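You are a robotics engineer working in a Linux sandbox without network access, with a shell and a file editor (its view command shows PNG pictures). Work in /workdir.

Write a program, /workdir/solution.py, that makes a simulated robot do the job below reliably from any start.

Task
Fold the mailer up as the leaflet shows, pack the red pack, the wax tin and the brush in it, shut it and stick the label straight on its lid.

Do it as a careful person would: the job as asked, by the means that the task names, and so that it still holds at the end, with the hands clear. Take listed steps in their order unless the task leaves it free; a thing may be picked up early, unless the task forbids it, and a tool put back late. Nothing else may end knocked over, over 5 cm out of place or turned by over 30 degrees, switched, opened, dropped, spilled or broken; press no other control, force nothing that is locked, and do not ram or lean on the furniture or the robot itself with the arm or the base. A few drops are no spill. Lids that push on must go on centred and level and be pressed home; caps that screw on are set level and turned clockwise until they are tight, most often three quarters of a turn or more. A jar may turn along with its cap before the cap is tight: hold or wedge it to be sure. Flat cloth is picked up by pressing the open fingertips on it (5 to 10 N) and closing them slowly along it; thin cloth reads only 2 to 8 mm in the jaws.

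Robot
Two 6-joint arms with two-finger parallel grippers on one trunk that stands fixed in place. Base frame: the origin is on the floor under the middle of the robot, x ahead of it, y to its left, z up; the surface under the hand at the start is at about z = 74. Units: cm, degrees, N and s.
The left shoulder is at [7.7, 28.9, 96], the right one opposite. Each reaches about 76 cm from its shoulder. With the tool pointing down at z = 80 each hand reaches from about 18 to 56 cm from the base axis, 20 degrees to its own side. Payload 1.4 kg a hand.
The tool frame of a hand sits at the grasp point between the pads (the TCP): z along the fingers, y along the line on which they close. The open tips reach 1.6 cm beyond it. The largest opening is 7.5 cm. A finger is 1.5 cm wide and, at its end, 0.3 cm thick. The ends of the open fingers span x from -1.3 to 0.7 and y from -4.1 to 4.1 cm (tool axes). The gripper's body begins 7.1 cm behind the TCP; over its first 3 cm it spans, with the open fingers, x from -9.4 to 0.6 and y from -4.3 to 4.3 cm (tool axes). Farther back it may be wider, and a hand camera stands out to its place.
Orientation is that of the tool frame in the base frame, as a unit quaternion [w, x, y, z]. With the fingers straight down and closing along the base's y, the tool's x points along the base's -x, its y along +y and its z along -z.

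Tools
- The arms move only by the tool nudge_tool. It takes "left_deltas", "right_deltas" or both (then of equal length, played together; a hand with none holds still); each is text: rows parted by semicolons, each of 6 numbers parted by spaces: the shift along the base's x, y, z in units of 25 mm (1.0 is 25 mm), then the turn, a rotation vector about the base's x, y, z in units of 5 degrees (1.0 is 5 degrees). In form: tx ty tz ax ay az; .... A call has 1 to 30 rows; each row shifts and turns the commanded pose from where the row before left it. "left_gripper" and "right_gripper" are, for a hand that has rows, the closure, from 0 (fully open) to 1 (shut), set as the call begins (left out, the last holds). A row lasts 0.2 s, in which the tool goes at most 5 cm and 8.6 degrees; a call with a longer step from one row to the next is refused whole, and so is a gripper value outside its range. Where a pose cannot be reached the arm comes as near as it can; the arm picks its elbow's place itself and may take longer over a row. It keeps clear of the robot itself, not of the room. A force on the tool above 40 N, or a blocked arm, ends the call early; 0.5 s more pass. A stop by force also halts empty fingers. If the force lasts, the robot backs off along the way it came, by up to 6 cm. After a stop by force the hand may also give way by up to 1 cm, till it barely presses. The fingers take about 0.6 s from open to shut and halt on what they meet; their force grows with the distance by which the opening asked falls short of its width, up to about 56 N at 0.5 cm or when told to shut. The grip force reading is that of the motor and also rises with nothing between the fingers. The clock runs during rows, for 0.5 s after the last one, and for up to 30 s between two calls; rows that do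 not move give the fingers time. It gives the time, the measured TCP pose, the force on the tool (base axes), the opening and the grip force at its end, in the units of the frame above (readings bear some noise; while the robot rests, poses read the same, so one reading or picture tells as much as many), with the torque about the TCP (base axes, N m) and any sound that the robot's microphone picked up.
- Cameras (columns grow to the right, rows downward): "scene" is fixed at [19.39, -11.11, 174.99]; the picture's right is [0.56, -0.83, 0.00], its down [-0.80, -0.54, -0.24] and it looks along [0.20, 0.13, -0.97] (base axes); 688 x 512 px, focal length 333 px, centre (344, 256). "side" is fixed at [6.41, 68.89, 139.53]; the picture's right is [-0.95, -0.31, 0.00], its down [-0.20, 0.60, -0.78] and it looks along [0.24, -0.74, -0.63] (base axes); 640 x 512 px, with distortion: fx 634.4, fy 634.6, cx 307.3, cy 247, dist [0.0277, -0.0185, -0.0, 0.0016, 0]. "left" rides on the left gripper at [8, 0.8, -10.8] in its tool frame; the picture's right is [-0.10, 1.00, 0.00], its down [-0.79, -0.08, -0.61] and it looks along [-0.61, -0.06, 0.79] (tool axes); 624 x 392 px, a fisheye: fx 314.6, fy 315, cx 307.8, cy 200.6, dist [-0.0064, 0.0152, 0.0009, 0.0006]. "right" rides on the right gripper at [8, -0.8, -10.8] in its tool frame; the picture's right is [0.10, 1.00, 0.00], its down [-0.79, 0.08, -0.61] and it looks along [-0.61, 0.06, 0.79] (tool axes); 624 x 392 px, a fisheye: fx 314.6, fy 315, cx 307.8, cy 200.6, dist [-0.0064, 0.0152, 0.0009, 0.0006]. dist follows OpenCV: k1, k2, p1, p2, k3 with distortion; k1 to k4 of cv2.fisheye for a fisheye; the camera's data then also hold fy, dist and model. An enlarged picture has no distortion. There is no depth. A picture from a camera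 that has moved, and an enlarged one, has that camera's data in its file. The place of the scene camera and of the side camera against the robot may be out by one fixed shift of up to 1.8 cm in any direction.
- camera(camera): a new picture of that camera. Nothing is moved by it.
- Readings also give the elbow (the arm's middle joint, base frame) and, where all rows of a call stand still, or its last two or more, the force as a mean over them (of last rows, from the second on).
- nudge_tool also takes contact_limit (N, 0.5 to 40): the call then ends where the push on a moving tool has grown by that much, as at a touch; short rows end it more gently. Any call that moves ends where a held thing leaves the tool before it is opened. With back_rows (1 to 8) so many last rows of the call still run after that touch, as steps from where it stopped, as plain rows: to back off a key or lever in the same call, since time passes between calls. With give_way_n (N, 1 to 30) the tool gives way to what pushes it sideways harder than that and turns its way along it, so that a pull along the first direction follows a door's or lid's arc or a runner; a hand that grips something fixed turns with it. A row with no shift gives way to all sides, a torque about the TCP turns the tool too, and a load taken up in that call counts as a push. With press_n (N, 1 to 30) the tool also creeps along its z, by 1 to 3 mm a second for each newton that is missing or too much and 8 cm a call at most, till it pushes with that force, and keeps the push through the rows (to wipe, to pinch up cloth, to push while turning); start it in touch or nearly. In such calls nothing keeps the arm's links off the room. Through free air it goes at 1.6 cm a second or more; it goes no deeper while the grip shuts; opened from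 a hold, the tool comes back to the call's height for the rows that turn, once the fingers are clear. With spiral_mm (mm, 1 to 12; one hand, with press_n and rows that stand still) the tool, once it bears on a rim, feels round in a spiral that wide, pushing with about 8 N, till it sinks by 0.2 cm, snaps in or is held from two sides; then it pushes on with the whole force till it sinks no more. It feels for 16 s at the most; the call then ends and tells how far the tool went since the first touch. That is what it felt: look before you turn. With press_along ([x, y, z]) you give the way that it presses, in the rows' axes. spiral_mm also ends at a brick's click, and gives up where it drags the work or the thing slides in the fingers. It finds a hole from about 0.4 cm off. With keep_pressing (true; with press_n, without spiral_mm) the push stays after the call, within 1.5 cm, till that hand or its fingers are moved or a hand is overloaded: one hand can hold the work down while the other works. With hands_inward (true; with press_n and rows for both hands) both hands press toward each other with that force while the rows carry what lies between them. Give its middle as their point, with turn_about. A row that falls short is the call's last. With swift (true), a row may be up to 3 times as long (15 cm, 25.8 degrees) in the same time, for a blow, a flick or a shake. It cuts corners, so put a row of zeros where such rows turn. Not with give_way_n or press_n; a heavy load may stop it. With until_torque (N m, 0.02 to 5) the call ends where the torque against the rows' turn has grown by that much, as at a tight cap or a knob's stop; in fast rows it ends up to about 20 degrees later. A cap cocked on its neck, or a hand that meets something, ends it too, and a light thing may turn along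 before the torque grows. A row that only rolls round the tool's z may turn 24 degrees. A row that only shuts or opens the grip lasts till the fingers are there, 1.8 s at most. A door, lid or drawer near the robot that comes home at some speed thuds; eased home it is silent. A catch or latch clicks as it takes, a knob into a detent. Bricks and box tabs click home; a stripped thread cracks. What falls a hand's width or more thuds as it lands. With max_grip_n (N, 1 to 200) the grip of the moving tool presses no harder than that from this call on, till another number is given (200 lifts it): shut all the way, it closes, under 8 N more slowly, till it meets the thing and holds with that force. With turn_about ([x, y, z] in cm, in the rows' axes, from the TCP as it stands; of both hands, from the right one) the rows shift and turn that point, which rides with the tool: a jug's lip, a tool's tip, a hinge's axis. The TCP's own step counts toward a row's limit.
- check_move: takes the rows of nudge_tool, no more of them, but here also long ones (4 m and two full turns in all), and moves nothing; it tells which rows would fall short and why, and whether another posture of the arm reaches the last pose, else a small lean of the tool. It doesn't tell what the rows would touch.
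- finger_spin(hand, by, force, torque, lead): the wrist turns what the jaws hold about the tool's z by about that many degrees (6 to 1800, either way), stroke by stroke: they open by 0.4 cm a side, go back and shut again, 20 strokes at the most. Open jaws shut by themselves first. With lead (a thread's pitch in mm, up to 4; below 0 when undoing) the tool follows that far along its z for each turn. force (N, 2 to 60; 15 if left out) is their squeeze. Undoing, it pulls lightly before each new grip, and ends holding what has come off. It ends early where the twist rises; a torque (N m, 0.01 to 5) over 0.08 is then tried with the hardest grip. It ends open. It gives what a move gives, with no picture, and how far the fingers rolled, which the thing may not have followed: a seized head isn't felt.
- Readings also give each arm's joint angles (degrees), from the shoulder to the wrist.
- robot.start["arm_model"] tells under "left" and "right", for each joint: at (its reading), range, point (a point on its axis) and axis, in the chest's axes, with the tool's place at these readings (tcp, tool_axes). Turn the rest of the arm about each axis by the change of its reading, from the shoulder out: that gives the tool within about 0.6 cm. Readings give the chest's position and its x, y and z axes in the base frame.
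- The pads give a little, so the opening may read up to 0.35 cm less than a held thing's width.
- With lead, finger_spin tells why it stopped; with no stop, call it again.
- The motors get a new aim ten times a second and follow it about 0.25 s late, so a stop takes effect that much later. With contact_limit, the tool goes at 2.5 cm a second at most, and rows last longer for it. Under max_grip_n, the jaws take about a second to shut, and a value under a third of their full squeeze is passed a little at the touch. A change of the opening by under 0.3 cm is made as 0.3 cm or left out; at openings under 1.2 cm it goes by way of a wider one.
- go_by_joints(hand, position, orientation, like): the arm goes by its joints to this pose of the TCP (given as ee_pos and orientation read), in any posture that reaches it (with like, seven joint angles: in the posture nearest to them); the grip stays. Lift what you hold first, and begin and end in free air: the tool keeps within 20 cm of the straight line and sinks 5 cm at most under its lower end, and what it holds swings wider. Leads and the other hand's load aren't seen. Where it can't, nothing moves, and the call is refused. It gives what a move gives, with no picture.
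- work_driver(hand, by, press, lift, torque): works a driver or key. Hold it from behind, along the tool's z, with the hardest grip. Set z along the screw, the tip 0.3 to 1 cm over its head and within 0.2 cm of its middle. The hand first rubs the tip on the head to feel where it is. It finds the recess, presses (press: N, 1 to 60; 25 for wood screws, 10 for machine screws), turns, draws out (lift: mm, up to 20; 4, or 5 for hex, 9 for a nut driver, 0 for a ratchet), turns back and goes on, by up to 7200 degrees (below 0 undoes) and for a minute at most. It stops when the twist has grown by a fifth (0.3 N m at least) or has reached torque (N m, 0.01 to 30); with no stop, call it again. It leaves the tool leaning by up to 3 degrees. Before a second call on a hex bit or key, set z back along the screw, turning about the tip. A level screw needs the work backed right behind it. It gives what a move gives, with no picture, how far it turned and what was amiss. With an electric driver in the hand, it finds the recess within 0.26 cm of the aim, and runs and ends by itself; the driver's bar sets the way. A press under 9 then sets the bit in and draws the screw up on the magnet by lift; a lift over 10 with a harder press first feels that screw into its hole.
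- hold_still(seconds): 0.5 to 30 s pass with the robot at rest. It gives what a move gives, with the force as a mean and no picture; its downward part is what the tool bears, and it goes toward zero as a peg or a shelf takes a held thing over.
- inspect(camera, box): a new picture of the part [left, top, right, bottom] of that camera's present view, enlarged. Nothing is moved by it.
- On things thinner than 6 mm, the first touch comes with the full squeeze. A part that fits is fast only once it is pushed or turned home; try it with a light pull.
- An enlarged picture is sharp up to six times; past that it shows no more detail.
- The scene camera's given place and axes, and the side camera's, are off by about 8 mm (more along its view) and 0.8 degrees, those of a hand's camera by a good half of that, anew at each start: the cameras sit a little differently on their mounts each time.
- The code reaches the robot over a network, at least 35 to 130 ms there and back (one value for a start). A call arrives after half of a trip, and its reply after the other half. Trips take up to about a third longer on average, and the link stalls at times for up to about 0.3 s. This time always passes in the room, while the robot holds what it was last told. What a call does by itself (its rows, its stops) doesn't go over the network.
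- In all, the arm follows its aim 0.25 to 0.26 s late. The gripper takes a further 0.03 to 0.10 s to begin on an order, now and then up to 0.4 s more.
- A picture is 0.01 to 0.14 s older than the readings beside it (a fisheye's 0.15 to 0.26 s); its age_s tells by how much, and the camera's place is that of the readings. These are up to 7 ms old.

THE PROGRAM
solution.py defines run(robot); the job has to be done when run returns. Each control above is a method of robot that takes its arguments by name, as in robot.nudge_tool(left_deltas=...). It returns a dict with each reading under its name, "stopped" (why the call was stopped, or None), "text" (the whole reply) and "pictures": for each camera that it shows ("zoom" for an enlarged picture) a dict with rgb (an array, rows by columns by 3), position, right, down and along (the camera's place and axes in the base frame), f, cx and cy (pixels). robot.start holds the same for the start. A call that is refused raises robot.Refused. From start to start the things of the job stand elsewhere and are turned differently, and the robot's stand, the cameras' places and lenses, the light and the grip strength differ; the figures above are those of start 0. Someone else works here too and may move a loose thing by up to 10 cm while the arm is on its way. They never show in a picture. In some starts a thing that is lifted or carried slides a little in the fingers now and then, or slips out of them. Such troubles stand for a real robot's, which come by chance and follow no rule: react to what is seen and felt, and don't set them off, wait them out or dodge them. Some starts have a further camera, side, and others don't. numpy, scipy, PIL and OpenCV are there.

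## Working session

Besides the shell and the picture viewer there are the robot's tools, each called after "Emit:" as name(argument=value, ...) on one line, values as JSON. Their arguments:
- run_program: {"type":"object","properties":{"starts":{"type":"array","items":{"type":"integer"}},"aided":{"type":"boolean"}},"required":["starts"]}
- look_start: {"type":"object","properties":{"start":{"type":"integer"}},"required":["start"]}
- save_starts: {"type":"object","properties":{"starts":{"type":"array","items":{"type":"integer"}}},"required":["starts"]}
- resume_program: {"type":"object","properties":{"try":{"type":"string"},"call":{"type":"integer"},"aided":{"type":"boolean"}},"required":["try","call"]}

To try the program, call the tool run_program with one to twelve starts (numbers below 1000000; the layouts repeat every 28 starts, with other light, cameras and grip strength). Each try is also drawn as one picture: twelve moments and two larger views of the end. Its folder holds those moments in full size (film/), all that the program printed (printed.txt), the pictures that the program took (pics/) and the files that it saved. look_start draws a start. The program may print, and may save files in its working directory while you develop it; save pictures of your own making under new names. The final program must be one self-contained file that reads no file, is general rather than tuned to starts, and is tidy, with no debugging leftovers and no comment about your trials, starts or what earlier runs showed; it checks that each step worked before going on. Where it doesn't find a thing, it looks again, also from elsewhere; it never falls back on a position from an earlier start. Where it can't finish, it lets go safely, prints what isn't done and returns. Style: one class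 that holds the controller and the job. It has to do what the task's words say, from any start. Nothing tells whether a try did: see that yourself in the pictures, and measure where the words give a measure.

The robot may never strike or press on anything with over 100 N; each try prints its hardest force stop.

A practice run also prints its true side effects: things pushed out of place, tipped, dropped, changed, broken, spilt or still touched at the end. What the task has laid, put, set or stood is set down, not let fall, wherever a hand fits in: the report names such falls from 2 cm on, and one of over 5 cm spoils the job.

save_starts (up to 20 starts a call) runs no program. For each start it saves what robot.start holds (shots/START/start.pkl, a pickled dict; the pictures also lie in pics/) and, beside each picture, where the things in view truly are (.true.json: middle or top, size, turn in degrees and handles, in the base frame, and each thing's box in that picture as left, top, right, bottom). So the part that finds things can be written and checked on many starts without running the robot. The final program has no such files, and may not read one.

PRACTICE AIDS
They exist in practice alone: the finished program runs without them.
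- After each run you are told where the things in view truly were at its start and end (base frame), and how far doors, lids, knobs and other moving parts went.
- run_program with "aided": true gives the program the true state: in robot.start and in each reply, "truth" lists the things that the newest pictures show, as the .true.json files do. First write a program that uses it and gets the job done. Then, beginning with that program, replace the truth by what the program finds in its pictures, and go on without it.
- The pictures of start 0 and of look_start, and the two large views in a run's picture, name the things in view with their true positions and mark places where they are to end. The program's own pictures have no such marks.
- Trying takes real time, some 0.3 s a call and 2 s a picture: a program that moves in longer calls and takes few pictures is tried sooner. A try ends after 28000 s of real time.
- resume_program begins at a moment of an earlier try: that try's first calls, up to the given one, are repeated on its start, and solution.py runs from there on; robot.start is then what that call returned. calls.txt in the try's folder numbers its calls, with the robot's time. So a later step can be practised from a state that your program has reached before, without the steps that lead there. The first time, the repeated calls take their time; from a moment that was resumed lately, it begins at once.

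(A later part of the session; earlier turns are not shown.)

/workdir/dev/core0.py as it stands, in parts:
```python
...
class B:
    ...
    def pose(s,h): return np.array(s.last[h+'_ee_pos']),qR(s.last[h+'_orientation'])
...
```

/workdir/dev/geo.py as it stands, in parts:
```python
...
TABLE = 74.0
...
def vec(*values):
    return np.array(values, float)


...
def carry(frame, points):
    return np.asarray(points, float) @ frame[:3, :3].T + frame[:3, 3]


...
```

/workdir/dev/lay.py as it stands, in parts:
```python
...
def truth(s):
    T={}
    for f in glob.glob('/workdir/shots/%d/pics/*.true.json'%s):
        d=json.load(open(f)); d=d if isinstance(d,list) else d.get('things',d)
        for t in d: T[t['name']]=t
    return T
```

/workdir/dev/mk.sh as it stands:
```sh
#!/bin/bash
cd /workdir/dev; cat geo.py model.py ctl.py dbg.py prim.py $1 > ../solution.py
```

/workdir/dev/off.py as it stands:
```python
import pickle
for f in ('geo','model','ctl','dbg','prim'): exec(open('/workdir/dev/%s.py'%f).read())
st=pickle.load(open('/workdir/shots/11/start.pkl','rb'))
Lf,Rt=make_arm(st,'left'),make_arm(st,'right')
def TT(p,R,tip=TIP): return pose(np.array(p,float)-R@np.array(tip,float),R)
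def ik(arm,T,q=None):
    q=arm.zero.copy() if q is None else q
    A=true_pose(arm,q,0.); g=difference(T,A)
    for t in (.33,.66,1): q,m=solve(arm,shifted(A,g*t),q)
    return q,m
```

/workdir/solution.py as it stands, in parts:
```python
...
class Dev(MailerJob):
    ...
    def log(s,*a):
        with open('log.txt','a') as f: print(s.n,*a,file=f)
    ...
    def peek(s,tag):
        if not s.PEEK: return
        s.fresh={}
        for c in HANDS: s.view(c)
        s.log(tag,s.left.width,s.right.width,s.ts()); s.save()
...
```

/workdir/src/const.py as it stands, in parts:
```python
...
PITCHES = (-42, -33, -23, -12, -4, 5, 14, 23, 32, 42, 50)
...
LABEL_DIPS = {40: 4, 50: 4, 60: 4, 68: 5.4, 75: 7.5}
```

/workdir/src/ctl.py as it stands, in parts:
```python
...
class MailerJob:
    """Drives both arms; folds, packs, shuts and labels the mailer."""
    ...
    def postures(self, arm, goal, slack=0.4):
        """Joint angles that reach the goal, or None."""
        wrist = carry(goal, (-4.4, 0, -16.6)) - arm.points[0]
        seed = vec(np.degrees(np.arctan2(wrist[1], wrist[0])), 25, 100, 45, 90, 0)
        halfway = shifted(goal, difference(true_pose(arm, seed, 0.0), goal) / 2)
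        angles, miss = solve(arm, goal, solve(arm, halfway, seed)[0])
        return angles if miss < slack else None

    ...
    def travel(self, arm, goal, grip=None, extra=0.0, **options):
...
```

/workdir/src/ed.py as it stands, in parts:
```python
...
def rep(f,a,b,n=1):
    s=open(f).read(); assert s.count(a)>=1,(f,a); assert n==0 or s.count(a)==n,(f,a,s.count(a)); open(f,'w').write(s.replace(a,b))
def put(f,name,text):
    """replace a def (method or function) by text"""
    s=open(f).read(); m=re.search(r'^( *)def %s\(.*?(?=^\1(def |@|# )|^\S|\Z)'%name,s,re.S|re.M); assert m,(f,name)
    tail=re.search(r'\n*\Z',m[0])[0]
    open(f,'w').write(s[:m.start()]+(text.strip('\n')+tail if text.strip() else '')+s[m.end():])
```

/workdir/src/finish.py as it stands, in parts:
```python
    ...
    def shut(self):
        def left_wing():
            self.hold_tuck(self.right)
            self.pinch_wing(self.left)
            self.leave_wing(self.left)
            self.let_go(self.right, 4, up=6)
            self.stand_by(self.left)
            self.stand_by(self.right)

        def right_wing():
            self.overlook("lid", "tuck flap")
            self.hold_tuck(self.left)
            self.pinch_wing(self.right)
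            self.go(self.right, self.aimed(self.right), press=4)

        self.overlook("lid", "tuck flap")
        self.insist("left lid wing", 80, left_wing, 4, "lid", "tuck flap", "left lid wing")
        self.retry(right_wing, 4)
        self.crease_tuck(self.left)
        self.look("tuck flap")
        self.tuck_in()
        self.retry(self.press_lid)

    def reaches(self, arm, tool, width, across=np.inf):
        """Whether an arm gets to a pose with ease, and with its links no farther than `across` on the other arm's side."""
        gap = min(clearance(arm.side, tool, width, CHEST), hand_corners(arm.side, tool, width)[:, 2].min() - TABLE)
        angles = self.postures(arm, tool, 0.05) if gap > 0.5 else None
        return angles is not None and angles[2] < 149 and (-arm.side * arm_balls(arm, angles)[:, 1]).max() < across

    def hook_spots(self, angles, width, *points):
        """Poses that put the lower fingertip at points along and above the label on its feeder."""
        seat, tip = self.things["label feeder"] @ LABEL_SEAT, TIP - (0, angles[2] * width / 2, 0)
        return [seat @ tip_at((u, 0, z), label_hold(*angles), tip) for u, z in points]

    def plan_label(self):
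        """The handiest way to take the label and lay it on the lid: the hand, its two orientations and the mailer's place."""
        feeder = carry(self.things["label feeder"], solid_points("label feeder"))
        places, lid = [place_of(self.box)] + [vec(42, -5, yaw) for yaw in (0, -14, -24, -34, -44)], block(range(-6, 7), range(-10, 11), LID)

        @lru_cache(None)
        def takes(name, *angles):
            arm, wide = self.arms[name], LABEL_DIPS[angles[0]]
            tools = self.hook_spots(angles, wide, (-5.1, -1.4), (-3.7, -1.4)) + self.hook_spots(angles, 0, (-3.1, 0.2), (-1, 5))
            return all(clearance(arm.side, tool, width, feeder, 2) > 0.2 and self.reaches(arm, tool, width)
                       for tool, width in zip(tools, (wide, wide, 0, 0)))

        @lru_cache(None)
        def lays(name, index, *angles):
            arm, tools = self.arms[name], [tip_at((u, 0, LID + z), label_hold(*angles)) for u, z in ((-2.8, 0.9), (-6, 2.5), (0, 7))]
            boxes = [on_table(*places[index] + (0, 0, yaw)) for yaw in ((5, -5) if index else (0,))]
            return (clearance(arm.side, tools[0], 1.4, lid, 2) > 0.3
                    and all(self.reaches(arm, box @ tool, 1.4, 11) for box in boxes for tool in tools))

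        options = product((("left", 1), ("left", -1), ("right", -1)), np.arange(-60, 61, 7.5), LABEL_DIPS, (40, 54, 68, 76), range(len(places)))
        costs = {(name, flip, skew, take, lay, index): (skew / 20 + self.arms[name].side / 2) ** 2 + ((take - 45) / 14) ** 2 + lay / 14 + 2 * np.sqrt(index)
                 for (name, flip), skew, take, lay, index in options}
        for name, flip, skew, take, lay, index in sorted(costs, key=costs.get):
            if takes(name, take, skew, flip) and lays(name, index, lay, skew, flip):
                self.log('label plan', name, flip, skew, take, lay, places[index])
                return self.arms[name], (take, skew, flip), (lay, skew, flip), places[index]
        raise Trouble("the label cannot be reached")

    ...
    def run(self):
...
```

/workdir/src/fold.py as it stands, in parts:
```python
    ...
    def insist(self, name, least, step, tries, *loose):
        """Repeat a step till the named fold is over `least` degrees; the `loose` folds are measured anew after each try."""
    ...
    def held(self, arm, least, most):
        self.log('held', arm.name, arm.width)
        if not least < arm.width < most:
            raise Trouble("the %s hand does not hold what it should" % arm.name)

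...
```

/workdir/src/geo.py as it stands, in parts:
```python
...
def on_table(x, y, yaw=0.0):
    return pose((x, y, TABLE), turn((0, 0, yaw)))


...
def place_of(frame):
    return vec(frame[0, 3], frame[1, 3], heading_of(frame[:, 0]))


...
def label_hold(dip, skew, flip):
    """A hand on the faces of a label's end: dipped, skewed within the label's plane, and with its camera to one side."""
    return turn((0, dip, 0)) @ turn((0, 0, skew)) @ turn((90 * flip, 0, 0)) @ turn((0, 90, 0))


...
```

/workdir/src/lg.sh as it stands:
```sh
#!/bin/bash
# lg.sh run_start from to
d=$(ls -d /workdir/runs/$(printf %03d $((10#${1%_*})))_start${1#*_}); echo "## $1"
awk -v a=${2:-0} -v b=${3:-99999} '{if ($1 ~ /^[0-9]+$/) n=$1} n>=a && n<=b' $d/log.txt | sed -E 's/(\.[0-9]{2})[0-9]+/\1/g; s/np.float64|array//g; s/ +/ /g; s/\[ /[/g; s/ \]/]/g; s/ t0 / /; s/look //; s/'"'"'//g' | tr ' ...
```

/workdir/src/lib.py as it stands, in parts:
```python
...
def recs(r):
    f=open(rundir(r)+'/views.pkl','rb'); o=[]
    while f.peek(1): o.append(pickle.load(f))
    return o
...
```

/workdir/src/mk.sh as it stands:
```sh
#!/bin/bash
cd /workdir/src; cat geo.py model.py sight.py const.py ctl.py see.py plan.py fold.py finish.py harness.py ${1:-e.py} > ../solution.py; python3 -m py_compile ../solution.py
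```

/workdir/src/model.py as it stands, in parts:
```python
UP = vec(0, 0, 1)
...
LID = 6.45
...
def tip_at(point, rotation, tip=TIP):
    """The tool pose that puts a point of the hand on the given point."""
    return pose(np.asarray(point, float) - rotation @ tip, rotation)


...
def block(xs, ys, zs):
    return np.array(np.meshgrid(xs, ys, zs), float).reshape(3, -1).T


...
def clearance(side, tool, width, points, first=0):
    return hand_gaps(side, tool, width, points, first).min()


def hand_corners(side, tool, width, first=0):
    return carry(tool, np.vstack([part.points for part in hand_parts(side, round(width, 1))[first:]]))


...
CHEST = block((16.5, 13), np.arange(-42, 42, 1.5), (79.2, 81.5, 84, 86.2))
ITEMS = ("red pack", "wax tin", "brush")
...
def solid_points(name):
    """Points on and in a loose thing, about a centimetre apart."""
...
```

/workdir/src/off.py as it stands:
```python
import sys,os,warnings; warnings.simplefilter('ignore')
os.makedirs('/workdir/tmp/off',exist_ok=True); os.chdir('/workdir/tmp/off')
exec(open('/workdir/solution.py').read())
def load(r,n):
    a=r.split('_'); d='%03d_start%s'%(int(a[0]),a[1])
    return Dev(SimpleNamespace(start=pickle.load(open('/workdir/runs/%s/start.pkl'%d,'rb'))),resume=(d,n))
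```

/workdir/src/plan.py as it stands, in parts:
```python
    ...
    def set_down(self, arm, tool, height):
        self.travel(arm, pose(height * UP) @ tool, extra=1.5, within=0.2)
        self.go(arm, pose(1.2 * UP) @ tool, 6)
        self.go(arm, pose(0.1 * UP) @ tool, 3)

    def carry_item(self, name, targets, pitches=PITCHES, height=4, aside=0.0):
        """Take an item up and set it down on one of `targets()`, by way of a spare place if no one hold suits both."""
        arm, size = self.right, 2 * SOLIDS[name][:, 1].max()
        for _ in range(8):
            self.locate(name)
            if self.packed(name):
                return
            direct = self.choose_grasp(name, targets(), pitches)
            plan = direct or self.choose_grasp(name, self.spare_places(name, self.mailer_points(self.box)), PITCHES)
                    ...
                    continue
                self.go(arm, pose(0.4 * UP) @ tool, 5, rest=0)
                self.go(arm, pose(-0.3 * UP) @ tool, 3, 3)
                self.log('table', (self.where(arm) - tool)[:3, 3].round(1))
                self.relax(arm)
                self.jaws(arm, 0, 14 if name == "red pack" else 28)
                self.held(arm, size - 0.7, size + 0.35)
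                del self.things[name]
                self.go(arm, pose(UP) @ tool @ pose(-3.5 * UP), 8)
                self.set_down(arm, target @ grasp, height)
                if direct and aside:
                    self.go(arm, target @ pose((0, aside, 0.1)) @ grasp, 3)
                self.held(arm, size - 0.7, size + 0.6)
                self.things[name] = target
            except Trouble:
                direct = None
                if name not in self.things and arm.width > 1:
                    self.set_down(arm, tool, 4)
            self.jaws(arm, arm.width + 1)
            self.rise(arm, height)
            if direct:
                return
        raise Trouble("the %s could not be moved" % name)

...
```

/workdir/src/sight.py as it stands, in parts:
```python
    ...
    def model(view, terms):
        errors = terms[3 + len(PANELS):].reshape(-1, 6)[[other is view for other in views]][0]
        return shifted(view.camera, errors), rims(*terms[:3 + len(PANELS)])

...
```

```bash
cd /workdir/src; ./mk.sh; python3 t6.py l; cat > t24.py <<'E'
exec(open('/workdir/src/off.py').read())
s=load('132_9',917)
print('\n',place_of(s.things['label feeder']),place_of(s.box), s.right.errors[:6], s.left.errors[:6])
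feeder = carry(s.things["label feeder"], solid_points("label feeder"))
lid=block(range(-6, 7), range(-10, 11), LID)
places=[place_of(s.box)] + [vec(42, -5, yaw) for yaw in (0, -14, -24, -34, -44)]
for name,flip in (("left", 1), ("left", -1), ("right", -1),("right",1)):
  arm=s.arms[name]
  for skew in np.arange(-75,76,5):
    T=[]
    for dip,wide in LABEL_DIPS.items():
        angles=(dip,skew,flip)
        tools = s.hook_spots(angles, wide, (-5.1, -1.4), (-3.7, -1.4)) + s.hook_spots(angles, 0, (-3.1, 0.2), (-1, 5))
        c=min(clearance(arm.side, tool, width, feeder, 2) for tool, width in zip(tools, (wide, wide, 0, 0)))
        r=[s.reaches(arm,tool,width) for tool, width in zip(tools, (wide, wide, 0, 0))]
        if all(r): T.append((dip,round(c,1)))
    if T:
        Ls=[]
        for lay in (40,54,68,76,84):
            tools=[tip_at((u, 0, LID + z), label_hold(lay,skew,flip)) for u, z in ((-2.8, 0.9), (-6, 2.5), (0, 7))]
            c=clearance(arm.side, tools[0], 1.4, lid, 2)
            ok=''.join(str(i) for i in range(6) if all(s.reaches(arm, on_table(*places[i]+(0,0,y)) @ tool, 1.4, 11) for y in ((5,-5) if i else (0,)) for tool in tools))
            Ls.append((lay,round(c,1),ok))
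        print(name,flip,skew,T,Ls)
E
python3 t24.py | sed 's/np.float64//g'
```

```text
True
0 r -1 30.0 40 54 0.0 | 1 l 1 -7.5 50 40 0.0 | 2 l 1 7.5 50 40 0.0 | 3 l 1 0.0 50 40 0.0 | 4 l -1 -22.5 40 40 -14.0 | 5 l -1 -22.5 40 40 -14.0 | 6 l 1 -7.5 40 40 0.0 | 7 l 1 7.5 50 40 0.0 | 8 r -1 30.0 50 54 0.0 | 9 r -1 52.5 75 76 0.0 | 10 l -1 -22.5 40 40 -14.0 | 11 l 1 -7.5 68 40 0.0 | 12 l 1 -7.5 40 40 0.0 | 13 l 1 -7.5 40 40 0.0 | 14 l 1 -7.5 68 40 0.0 | 15 l 1 -15.0 60 40 0.0 | 16 l 1 0.0 50 40 0.0 | 17 l 1 0.0 50 40 0.0 | 18 l 1 -7.5 50 40 0.0 | 19 l -1 -22.5 40 40 -14.0 | 20 l 1 -7.5 50 40 0.0 | 21 l 1 -7.5 50 40 0.0 | 22 l 1 -7.5 68 40 0.0 | 23 r -1 37.5 60 68 0.0 | 24 l 1 -7.5 40 40 0.0 | 25 l -1 -22.5 40 40 -14.0 | 26 l 1 0.0 40 40 0.0 | 27 r -1 7.5 40 40 0.0 | 
 [27.88 39.12 21.25] [41.08 -5.83  1.62] [ 0.11  1.14 -0.06  1.41 -3.12 -0.7 ] [ 0.22  0.55  0.67  1.1   3.4  -1.78]
left 1 60 [(68, (-0.5)), (75, (-0.5))] [(40, (-2.2), ''), (54, (-1.9), ''), (68, (-1.6), ''), (76, (-1.4), ''), (84, (-1.3), '')]
right -1 70 [(75, (0.4))] [(40, (-0.2), ''), (54, (0.1), ''), (68, (0.3), ''), (76, (0.5), '0'), (84, (0.7), '01')]
```

```bash
cd /workdir/src; cat > t24.py <<'E'
exec(open('/workdir/src/off.py').read())
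s=load('132_9',917)
print(s.truth['label'], place_of(s.G@on_table(*s.truth['label']['centre'][:2],s.truth['label']['yaw']+90)@pose((4,0,0))))
feeder = carry(s.things["label feeder"], solid_points("label feeder"))
arm=s.right
for skew in (45,52.5,60,67.5,75):
  for dip,wide in ((60,4),(68,5.4),(75,7.5),(75,5.4)):
    angles=(dip,skew,-1)
    tools = s.hook_spots(angles, wide, (-5.1, -1.4), (-3.7, -1.4)) + s.hook_spots(angles, 0, (-3.1, 0.2), (-1, 5))
    W=(wide, wide, 0, 0)
    print(skew,dip,wide,'feed',np.round([clearance(arm.side, t, w, feeder, 2) for t,w in zip(tools,W)],1),'chest',np.round([clearance(arm.side, t, w, CHEST) for t,w in zip(tools,W)],1),[ (s.postures(arm,t,0.05) is not None)*1 for t in tools], s.postures(arm,tools[0],9).round())
E
python3 t24.py | sed 's/np.float64//g'
```

```text
{'name': 'label', 'centre': [25.2, 37.0, 81.5], 'size': [5.0, 8.5, 0.0], 'yaw': -70.0, 'tilt': 0, 'foot_top_z': [81.4, 81.6]} [27.99 39.2  20.46]
45 60 4 feed [1.  0.8 1.2 3.4] chest [-1.2 -0.7 -0.7  3.1] [1, 1, 1, 1] [ 79.  62.  60.   3.  88. -41.]
45 68 5.4 feed [0.9 1.1 1.1 3.7] chest [-0.9  0.1  0.3  3.5] [1, 1, 1, 1] [ 76.  67.  47.  15.  82. -38.]
45 75 7.5 feed [0.9 1.  1.  3.9] chest [-0.2  0.8  0.7  3.8] [1, 0, 1, 0] [ 74.  79.  22.  31.  76. -35.]
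45 75 5.4 feed [0.7 0.6 1.  3.9] chest [-0.2  0.8  0.7  3.8] [1, 1, 1, 0] [ 75.  73.  33.  25.  77. -35.]
52.5 60 4 feed [0.8 0.8 1.1 3.2] chest [-1.1 -0.7 -0.7  3.1] [1, 1, 1, 1] [ 77.  60.  69.  -9.  82. -42.]
52.5 68 5.4 feed [0.9 0.9 1.  3.4] chest [-0.8  0.3  0.3  3.5] [1, 1, 1, 1] [ 75.  63.  60.   0.  76. -37.]
52.5 75 7.5 feed [0.9 0.9 0.9 3.6] chest [0.1 1.2 1.1 3.8] [1, 1, 1, 1] [ 73.  69.  47.  11.  71. -34.]
52.5 75 5.4 feed [0.5 0.4 0.9 3.6] chest [0.1 1.2 1.1 3.8] [1, 1, 1, 1] [ 73.  67.  51.   8.  71. -34.]
60 60 4 feed [0.6 0.8 0.9 3.2] chest [-0.8 -0.4 -0.4  3.1] [1, 1, 1, 1] [ 75.  60.  75. -21.  75. -41.]
60 68 5.4 feed [0.9 0.8 0.8 3.5] chest [-0.5  0.6  0.3  3.5] [1, 1, 1, 1] [ 73.  62.  68. -13.  70. -36.]
60 75 7.5 feed [0.8 0.7 0.7 3.7] chest [0.3 1.4 1.1 3.8] [1, 1, 1, 1] [ 71.  66.  58.  -4.  65. -32.]
60 75 5.4 feed [0.3 0.2 0.7 3.7] chest [0.3 1.4 1.1 3.8] [1, 1, 1, 1] [ 72.  64.  62.  -6.  66. -32.]
67.5 60 4 feed [0.5 0.7 0.8 3.2] chest [-0.8 -0.2 -0.2  3.1] [1, 1, 1, 1] [ 73.  61.  79. -32.  68. -40.]
67.5 68 5.4 feed [0.7 0.6 0.6 3.2] chest [-0.3  0.9  0.4  3.5] [1, 1, 1, 1] [ 72.  63.  73. -25.  64. -34.]
67.5 75 7.5 feed [0.6 0.5 0.5 3.5] chest [0.6 1.7 1.1 3.8] [1, 1, 1, 1] [ 70.  66.  65. -18.  60. -29.]
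67.5 75 5.4 feed [0.1 0.1 0.5 3.5] chest [0.6 1.7 1.1 3.8] [1, 1, 1, 1] [ 70.  64.  68. -20.  61. -29.]
75 60 4 feed [0.5 0.5 0.5 3.2] chest [-0.8  0.1 -0.2  3.2] [1, 1, 1, 1] [ 72.  64.  80. -42.  62. -37.]
75 68 5.4 feed [0.5 0.3 0.4 3.4] chest [0.  1.1 0.8 3.5] [1, 1, 1, 1] [ 70.  65.  75. -37.  59. -31.]
75 75 7.5 feed [0.3 0.3 0.4 3.7] chest [0.8 2.  1.2 3.8] [1, 1, 1, 1] [ 68.  67.  69. -31.  55. -25.]
75 75 5.4 feed [-0.2  0.1  0.4  3.7] chest [0.8 2.  1.2 3.8] [1, 1, 1, 1] [ 69.  66.  72. -33.  56. -25.]
```

```bash
cd /workdir/runs; grep -H "label plan" 1[12][0-9]_*/log.txt 13*/log.txt | awk '{print $1,$4,$5,$6,$7,$8}' | sed 's/.log.txt//' | awk '$5>=60' | tr '\n' '|'; ls -d *_start9
```

```text
120_start14:1057 left 1 -30 68 40|128_start17:693 left 1 15 60 40|128_start17:748 left -1 -15 68 40|128_start2:845 left 1 0 60 40|129_start17:707 left 1 15 60 40|129_start17:765 left -1 15 60 40|129_start17:782 left -1 15 60 40|130_start0:867 left 1 -15 75 40|130_start23:842 right -1 45 68 68|130_start23:917 right -1 45 68 68|130_start23:994 right -1 45 68 68|130_start23:1077 right -1 45 60 68|131_start23:842 right -1 45 68 68|132_start14:880 left 1 -15.0 68 40|132_start16:838 left 1 -7.5 60 40|092_start9
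128_start9
132_start9
```

```bash
cd /workdir/src; cat r.sh ed.py; cat > p_.py <<'E'
from ed import *
rep('finish.py','''    def reaches(self, arm, tool, width, across=np.inf):
        """Whether an arm gets to a pose with ease, and with its links no farther than `across` on the other arm's side."""
        gap = min(clearance(arm.side, tool, width, CHEST), hand_corners(arm.side, tool, width)[:, 2].min() - TABLE)
        angles = self.postures(arm, tool, 0.05) if gap > 0.5 else None''','''    def reaches(self, arm, tool, width, across=np.inf, spare=0.5):
        """Whether an arm gets to a pose with room to spare, and with its links no farther than `across` on the other arm's side."""
        gap = min(clearance(arm.side, tool, width, CHEST), hand_corners(arm.side, tool, width)[:, 2].min() - TABLE)
        angles = self.postures(arm, tool, 0.05) if gap > spare else None''')
rep('finish.py','def takes(name, *angles):','def takes(name, spare, *angles):')
rep('finish.py','> 0.2 and self.reaches(arm, tool, width)\n','> 0.2 and self.reaches(arm, tool, width, spare=spare)\n')
rep('finish.py','''        for name, flip, skew, take, lay, index in sorted(costs, key=costs.get):
            if takes(name, take, skew, flip) and''','''        for spare, (name, flip, skew, take, lay, index) in product((0.5, 0, -0.6), sorted(costs, key=costs.get)):
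            if takes(name, spare, take, skew, flip) and''')
rep('finish.py','''self.insist("left lid wing", 80, left_wing, 4, "lid", "tuck flap", "left lid wing")
''','''self.insist("left lid wing", 62, left_wing, 4, "lid", "tuck flap", "left lid wing")
        self.folds["left lid wing"] = 96
''')
rep('plan.py','self.held(arm, size - 0.7, size + 0.6)','self.held(arm, size - 0.9, size + 0.6)')
E
python3 p_.py; ./r.sh 132_9 904 's.label()'
```

```text
#!/bin/bash
# r.sh run_start call 'code'
cd /workdir/src; printf "def go(robot):\n    s=Dev(robot,resume=('%03d_start%s',%s)); L,R=s.left,s.right\n    %s\n" $((10#${1%_*})) ${1#*_} $2 "$3" > e2.py; ./mk.sh e2.py
import re
def rep(f,a,b,n=1):
    s=open(f).read(); assert s.count(a)>=1,(f,a); assert n==0 or s.count(a)==n,(f,a,s.count(a)); open(f,'w').write(s.replace(a,b))
def put(f,name,text):
    """replace a def (method or function) by text"""
    s=open(f).read(); m=re.search(r'^( *)def %s\(.*?(?=^\1(def |@|# )|^\S|\Z)'%name,s,re.S|re.M); assert m,(f,name)
    tail=re.search(r'\n*\Z',m[0])[0]
    open(f,'w').write(s[:m.start()]+(text.strip('\n')+tail if text.strip() else '')+s[m.end():])
```

Emit:
resume_program(try="132_start9", call=904, aided=true)

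```text
start 9: the program ran to its end; ended at 1656 s after 88 calls; force stops 0; side effects: none; picture: runs/133_start9/film.png
truly, at the start (base frame, cm): mailer middle [28.1, 9.2, 74.1], turned -63.0 degrees; red pack middle [43.7, -18.5, 74.8], turned -157.0 degrees; mailer inside top [28.5, 9.4, 74.3], turned -63.0 degrees; wax tin middle [27.8, -25.0, 74.8], turned -5.0 degrees; brush middle [49.6, -28.5, 74.9], turned -167.0 degrees; label middle [25.2, 37.0, 81.5], turned -70.0 degrees; mailer back wall middle [36.0, 13.2, 74.1], turned to -0.0 degrees (shut 90.0, open 0.0); mailer right inner wall middle [37.0, -8.6, 74.1], turned to 0.0 degrees (shut 90.0, open 0.0); mailer right wall top middle [35.5, -5.5, 74.1], turned to 0.0 degrees (shut 90.0, open 0.0); mailer right front ear middle [25.7, -5.4, 74.1], turned to -0.0 degrees (shut 90.0, open 0.0); mailer right outer wall middle [33.9, -2.4, 74.1], turned to -0.0 degrees (shut 90.0, open 0.0); mailer left back ear middle [30.5, 23.8, 74.1], turned to 0.0 degrees (shut 90.0, open 0.0); mailer front wall middle [20.3, 5.3, 74.1], turned to 0.0 degrees (shut 90.0, open 0.0); mailer right back ear middle [41.2, 2.4, 74.1], turned to 0.0 degrees (shut 90.0, open 0.0); mailer left outer wall middle [22.3, 20.9, 74.1], turned to -0.0 degrees (shut 90.0, open 0.0); mailer lid middle [43.7, 17.0, 74.1], turned to -0.0 degrees (shut 90.0, open 0.0)
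truly, at the end (base frame, cm): mailer middle [41.6, -6.7, 74.1], turned -89.0 degrees; red pack middle [41.7, -1.5, 75.1], turned -89.0 degrees; mailer inside top [42.0, -6.7, 74.3], turned -89.0 degrees; wax tin middle [42.3, -6.3, 75.1], turned -64.0 degrees; brush middle [41.5, -11.5, 75.2], turned -90.0 degrees; label middle [41.4, -6.5, 80.4], turned -91.0 degrees; mailer lid middle [41.6, -6.7, 80.2], turned to 91.3 degrees (shut 90.0, open 0.0); mailer left wall top middle [41.4, 2.8, 80.5], turned to 79.8 degrees (shut 90.0, open 0.0); mailer back wall middle [47.2, -6.6, 77.3], turned to 91.1 degrees (shut 90.0, open 0.0); mailer tuck flap middle [36.2, -6.8, 77.2], turned to 88.3 degrees (shut 90.0, open 0.0); mailer front wall middle [35.9, -6.8, 77.3], turned to 89.2 degrees (shut 90.0, open 0.0); mailer left lid wing middle [41.5, 1.7, 77.9], turned to 97.9 degrees (shut 90.0, open 0.0); mailer right wall top middle [41.8, -16.2, 80.5], turned to 85.5 degrees (shut 90.0, open 0.0); mailer left inner wall middle [41.4, 2.4, 77.5], turned to 99.5 degrees (shut 90.0, open 0.0); mailer right lid wing middle [41.8, -14.9, 78.0], turned to 103.3 degrees (shut 90.0, open 0.0); mailer left outer wall middle [41.4, 3.1, 77.3], turned to 89.6 degrees (shut 90.0, open 0.0)
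truly, parts that move: mailer back wall turns from 90 (shut) to 0 (open) degrees: -0 at the start, -0 to 92.2 on the way, 91.1 at the end; mailer right inner wall turns from 90 (shut) to 0 (open) degrees: 0 at the start, -0.2 to 96.2 on the way, 93.9 at the end; mailer right wall top turns from 90 (shut) to 0 (open) degrees: 0 at the start, 0 to 99.5 on the way, 85.5 at the end; mailer right front ear turns from 90 (shut) to 0 (open) degrees: -0 at the start, -18.3 to 172 on the way, 89.5 at the end; mailer right outer wall turns from 90 (shut) to 0 (open) degrees: -0 at the start, -0.1 to 90.5 on the way, 89.6 at the end; mailer left back ear turns from 90 (shut) to 0 (open) degrees: 0 at the start, 0 to 171.7 on the way, 89.5 at the end; mailer front wall turns from 90 (shut) to 0 (open) degrees: 0 at the start, 0 to 143.1 on the way, 89.2 at the end; mailer right back ear turns from 90 (shut) to 0 (open) degrees: 0 at the start, 0 to 171.4 on the way, 89.5 at the end
{'nudge_tool': 191.9, 'camera': 10.8, 'inspect': 2.3, 'go_by_joints': 1.3} 6
```

```bash
cd /workdir/src; cat e.py mk.sh; ./lg.sh 133_9; grep -n "self\.log\|self\.peek\|self\.save\|self\.truth" geo.py model.py sight.py const.py ctl.py see.py plan.py fold.py finish.py | cut -c1-150; cp -r /workdir/src /workdir/src_w14_backup
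```

```text
def go(robot):
    Dev.MAXT=99; Dev.MAXTR=10
    s=Dev(robot); t=time.time(); s.run(); print(s.n,round(time.time()-t))
#!/bin/bash
cd /workdir/src; cat geo.py model.py sight.py const.py ctl.py see.py plan.py fold.py finish.py harness.py ${1:-e.py} > ../solution.py; python3 -m py_compile ../solution.py
## 133_9
906 label plan right -1 52.5 75 68 [41.15 -5.88 1.55]|917 under 7.49 7.48 [40.9 -6. 1.5] |928 pinched 7.49 0.2 [40.9 -6. 1.5] |933 peeled 7.49 0.03 [40.9 -6. 1.5] |939 [40.9 -6. 1.5] |957 left it 0.0 1.42 [41. -5.8 1.5] |966 [41. -5.8 1.5] |989 SHORT arm can row 27 (row 27: the arm would meet the other arm; short by 1.0 cm and 1.0 degrees)|992 label [-0.2 0.3 -2.26] -2.0|
ctl.py:79:            if short: self.log('SHORT', short[0][-90:])
see.py:70:        self.log('calibrated', misfit, len(sightings))
see.py:81:        self.log('scene', fit.count, fit.share, fit.terms)
see.py:147:        self.log('there', name, round(share, 2), (frame - self.things[name])[:2, 3].round(1))
plan.py:106:                self.log('table', (self.where(arm) - tool)[:3, 3].round(1))
fold.py:74:        self.log('slid', place)
fold.py:107:            self.log('touch', aim, landed, card - table)
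fold.py:112:        self.log('nip', name, felt(inner)[0])
fold.py:181:        self.peek('stood %.1f %d' % (landed, top))
fold.py:188:        self.peek('laid')
fold.py:196:        self.log('held', arm.name, arm.width)
fold.py:258:        self.log('level', level)
fold.py:271:        self.peek('top')
fold.py:294:        self.log('miss', angle, 0)
fold.py:313:            self.log('redo', miss)
fold.py:333:        self.peek('curled')
fold.py:355:            self.log('squeezed', arm.width)
fold.py:360:            self.peek('no click')
finish.py:42:        self.peek('bent %d' % top)
finish.py:67:                if tuck > 111: self.peek('l%d %s' % (lower, (self.where(arm) - spot)[:3, 3].round(1)))
finish.py:107:        self.log('gap', gap)
finish.py:174:                self.log('label plan', name, flip, skew, take, lay, places[index])
finish.py:184:            self.peek('under')
finish.py:189:            self.peek('pinched')
finish.py:194:            self.peek('peeled')
finish.py:251:            self.log('air', twist, carry(inverse(self.box) @ seen, (4.25, 0, 0)))
finish.py:265:        self.peek('left it')
finish.py:293:            self.log('label', place, self.truth.get('label', {}).get('yaw', 0) - self.truth.get('mailer', {}).get('yaw', 0))
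finish.py:305:                self.log('DONE', _); self.save()
```

```bash
cd /workdir/src; cat > p_.py <<'E'
from ed import *
rep('plan.py','self.travel(arm, pose(height * UP) @ tool, extra=1.5, within=0.2)','self.travel(arm, pose(height * UP) @ tool, extra=0.4, within=0.2)')
rep('plan.py','''                self.go(arm, pose(UP) @ tool @ pose(-3.5 * UP), 8)
''','''                self.go(arm, pose(1.5 * UP) @ tool @ pose(-3.5 * UP), 8)
                if direct and pitches is not PITCHES:
                    with suppress(Trouble):
                        self.travel(arm, self.box @ pose((0, -19, 4.6)) @ grasp, extra=0.4)
                    self.held(arm, size - 0.9, size + 0.6)
''')
rep('plan.py','pitches=PITCHES, height=4, aside','pitches=PITCHES, height=4.6, aside')
rep('plan.py','self.set_down(arm, tool, 4)','self.set_down(arm, tool, 4.6)')
rep('plan.py','self.set_down(arm, target @ grasp, height)','self.set_down(arm, target @ grasp, height if direct else 4.6)')
E
python3 p_.py; cat > e.py <<'E'
def go(robot):
    Dev.MAXT=99; Dev.MAXTR=14; Dev.PEEK=False
    s=Dev(robot); t=time.time(); s.run(); print(s.n,round(time.time()-t))
E
cat > final.sh <<'E'
#!/bin/bash
cd /workdir/src; cat geo.py model.py sight.py const.py ctl.py see.py plan.py fold.py finish.py | grep -v "self\.log(\|self\.peek(" > ../solution.py
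printf '\n\ndef run(robot):\n    MailerJob(robot).run()\n' >> ../solution.py; python3 -m py_compile ../solution.py
E
chmod +x final.sh; ./final.sh && wc ../solution.py; ./r.sh 132_11 543 'Dev.PEEK=False; s.pack()'
```

```text
  2014  12385 104070 ../solution.py
```

Emit:
resume_program(try="132_start11", call=543, aided=true)

```text
start 11: the program ran to its end; ended at 1133 s after 97 calls; force stops 0; side effects: none; picture: runs/134_start11/film.png
truly, at the start (base frame, cm): mailer middle [40.7, 4.3, 74.1], turned -89.0 degrees; red pack middle [36.5, -25.7, 74.8], turned -16.0 degrees; mailer inside top [41.1, 4.3, 74.3], turned -89.0 degrees; wax tin middle [55.3, -17.1, 74.8], turned 142.0 degrees; brush middle [45.2, -26.0, 74.9], turned 73.0 degrees; label middle [39.4, 39.2, 81.5], turned -87.0 degrees; mailer right inner wall middle [40.9, -15.6, 74.1], turned to 0.0 degrees (shut 90.0, open 0.0); mailer left front ear middle [31.9, 16.2, 74.1], turned to -0.0 degrees (shut 90.0, open 0.0); mailer front wall middle [31.9, 4.2, 74.1], turned to 0.0 degrees (shut 90.0, open 0.0); mailer right wall top middle [40.8, -12.2, 74.1], turned to 0.0 degrees (shut 90.0, open 0.0); mailer right outer wall middle [40.8, -8.7, 74.1], turned to -0.0 degrees (shut 90.0, open 0.0); mailer right front ear middle [32.1, -7.8, 74.1], turned to -0.0 degrees (shut 90.0, open 0.0); mailer left outer wall middle [40.5, 17.3, 74.1], turned to -0.0 degrees (shut 90.0, open 0.0); mailer left wall top middle [40.5, 20.8, 74.1], turned to 0.0 degrees (shut 90.0, open 0.0); mailer left inner wall middle [40.5, 24.2, 74.1], turned to 0.0 degrees (shut 90.0, open 0.0); mailer right back ear middle [49.5, -7.6, 74.1], turned to 0.0 degrees (shut 90.0, open 0.0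)
truly, at the end (base frame, cm): mailer middle [39.6, -3.6, 74.1], turned -93.0 degrees; red pack middle [39.5, 0.8, 75.1], turned -91.0 degrees; mailer inside top [40.0, -3.6, 74.3], turned -93.0 degrees; wax tin middle [40.0, -4.8, 75.1], turned 113.0 degrees; brush middle [40.0, -8.8, 76.0], turned 85.0 degrees; label middle [39.4, 39.2, 81.5], turned -87.0 degrees; mailer right wall top middle [39.1, -13.1, 80.5], turned to 79.9 degrees (shut 90.0, open 0.0); mailer right inner wall middle [39.2, -12.7, 77.5], turned to 99.4 degrees (shut 90.0, open 0.0); mailer lid middle [45.3, -3.8, 85.9], turned to -0.0 degrees (shut 90.0, open 0.0); mailer right outer wall middle [39.1, -13.4, 77.3], turned to 89.6 degrees (shut 90.0, open 0.0); mailer right front ear middle [36.0, -13.0, 77.2], turned to 89.5 degrees (shut 90.0, open 0.0); mailer right lid wing middle [44.9, -14.9, 86.0], turned to 0.0 degrees (shut 90.0, open 0.0); mailer right back ear middle [42.3, -13.2, 77.2], turned to 89.5 degrees (shut 90.0, open 0.0); mailer front wall middle [33.9, -3.3, 77.3], turned to 89.3 degrees (shut 90.0, open 0.0); mailer back wall middle [45.2, -3.8, 77.3], turned to 89.3 degrees (shut 90.0, open 0.0); mailer tuck flap middle [45.4, -3.8, 94.2], turned to 0.0 degrees (shut 90.0, open 0.0)
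truly, parts that move: mailer right inner wall turns from 90 (shut) to 0 (open) degrees: 0 at the start, 0 to 110.2 on the way, 99.4 at the end; mailer left front ear turns from 90 (shut) to 0 (open) degrees: -0 at the start, -14.3 to 172 on the way, 89.5 at the end; mailer front wall turns from 90 (shut) to 0 (open) degrees: 0 at the start, 0 to 141.8 on the way, 89.3 at the end; mailer right wall top turns from 90 (shut) to 0 (open) degrees: 0 at the start, 0 to 90.9 on the way, 79.9 at the end; mailer right outer wall turns from 90 (shut) to 0 (open) degrees: -0 at the start, -0 to 90.6 on the way, 89.6 at the end; mailer right front ear turns from 90 (shut) to 0 (open) degrees: -0 at the start, -14.3 to 172 on the way, 89.5 at the end; mailer left outer wall turns from 90 (shut) to 0 (open) degrees: -0 at the start, -0 to 90.5 on the way, 89.6 at the end; mailer left wall top turns from 90 (shut) to 0 (open) degrees: 0 at the start, 0 to 98.5 on the way, 86 at the end
{'nudge_tool': 142.1, 'inspect': 1.7, 'camera': 15.4, 'go_by_joints': 2.7, 'tr': 1} 7
```

```bash
cd /workdir/src; ./lg.sh 134_11; python3 - <<'E'
from lib import *
last={}
for d in recs('134_11'):
    for k in ITEMS:
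        t=d['truth'].get(k)
        if t:
            x=(t['centre'],t['yaw'],t['tilt'])
            if last.get(k)!=x: print(d['n'],k,x); last[k]=x
E
```

```text
## 134_11
547 [39.6 -5.4 -2.8] |553 there red pack 0.93 [0. 0.]|555 table [-0. 0.2 -0.1]|558 held right 4.42|560 held right 4.42|563 held right 4.42|569 [39.4 -4.8 -4.8] |574 there wax tin 0.8 [0. 0.]|576 table [-0.1 -0.1 -0.1]|579 held right 4.87|582 held right 0.0| Trouble the right hand does not hold what it should carry_item|603 there wax tin 0.77 [0. 0.1]|605 table [-0.1 0.1 -0.1]|608 held right 4.86|610 held right 4.86|614 held right 4.86|620 [39.5 -3.8 -3.8] FW=89|628 there brush 0.68 [-0.1 0.1]|630 table [-0.2 0. -0.2]|633 held right 3.32|635 held right 3.32|638 held right 3.3|
545 red pack ([52.4, -42.0, 74.8], -105.0, 0)
545 wax tin ([56.1, -29.7, 74.8], 126.0, 0)
545 brush ([63.8, -41.9, 74.9], 79.0, 0)
567 red pack ([39.5, -0.4, 75.1], -92.0, 0)
586 wax tin ([47.1, -24.4, 74.8], 117.0, 0)
603 red pack ([39.4, 0.3, 75.1], -91.0, 0)
618 red pack ([39.5, 0.8, 75.1], -91.0, 0)
618 wax tin ([39.9, -5.0, 75.1], 113.0, 0)
```

```bash
cd /workdir/src; cat > p_.py <<'E'
from ed import *
put('plan.py','set_down','''
    def set_down(self, arm, tool, height=4.6, aside=0.0):
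        """Lower a held item from a height; just above the floor it may shift `aside` to nudge its neighbour over."""
        shift = self.box[:3, 1] * aside
        self.travel(arm, pose(height * UP) @ tool, extra=0.4, within=0.2)
        self.go(arm, pose(UP) @ tool, 6)
        self.go(arm, [pose(0.7 * UP) @ tool, pose(shift + 0.7 * UP) @ tool, pose(shift + 0.1 * UP) @ tool], 3)
''')
rep('plan.py','''                self.set_down(arm, target @ grasp, height if direct else 4.6)
                if direct and aside:
                    self.go(arm, target @ pose((0, aside, 0.1)) @ grasp, 3)
''','''                self.set_down(arm, target @ grasp, *((height, aside) if direct else ()))
''')
rep('plan.py','self.set_down(arm, tool, 4.6)','self.set_down(arm, tool)')
E
python3 p_.py; ./mk.sh
```

```text
(no output)
```

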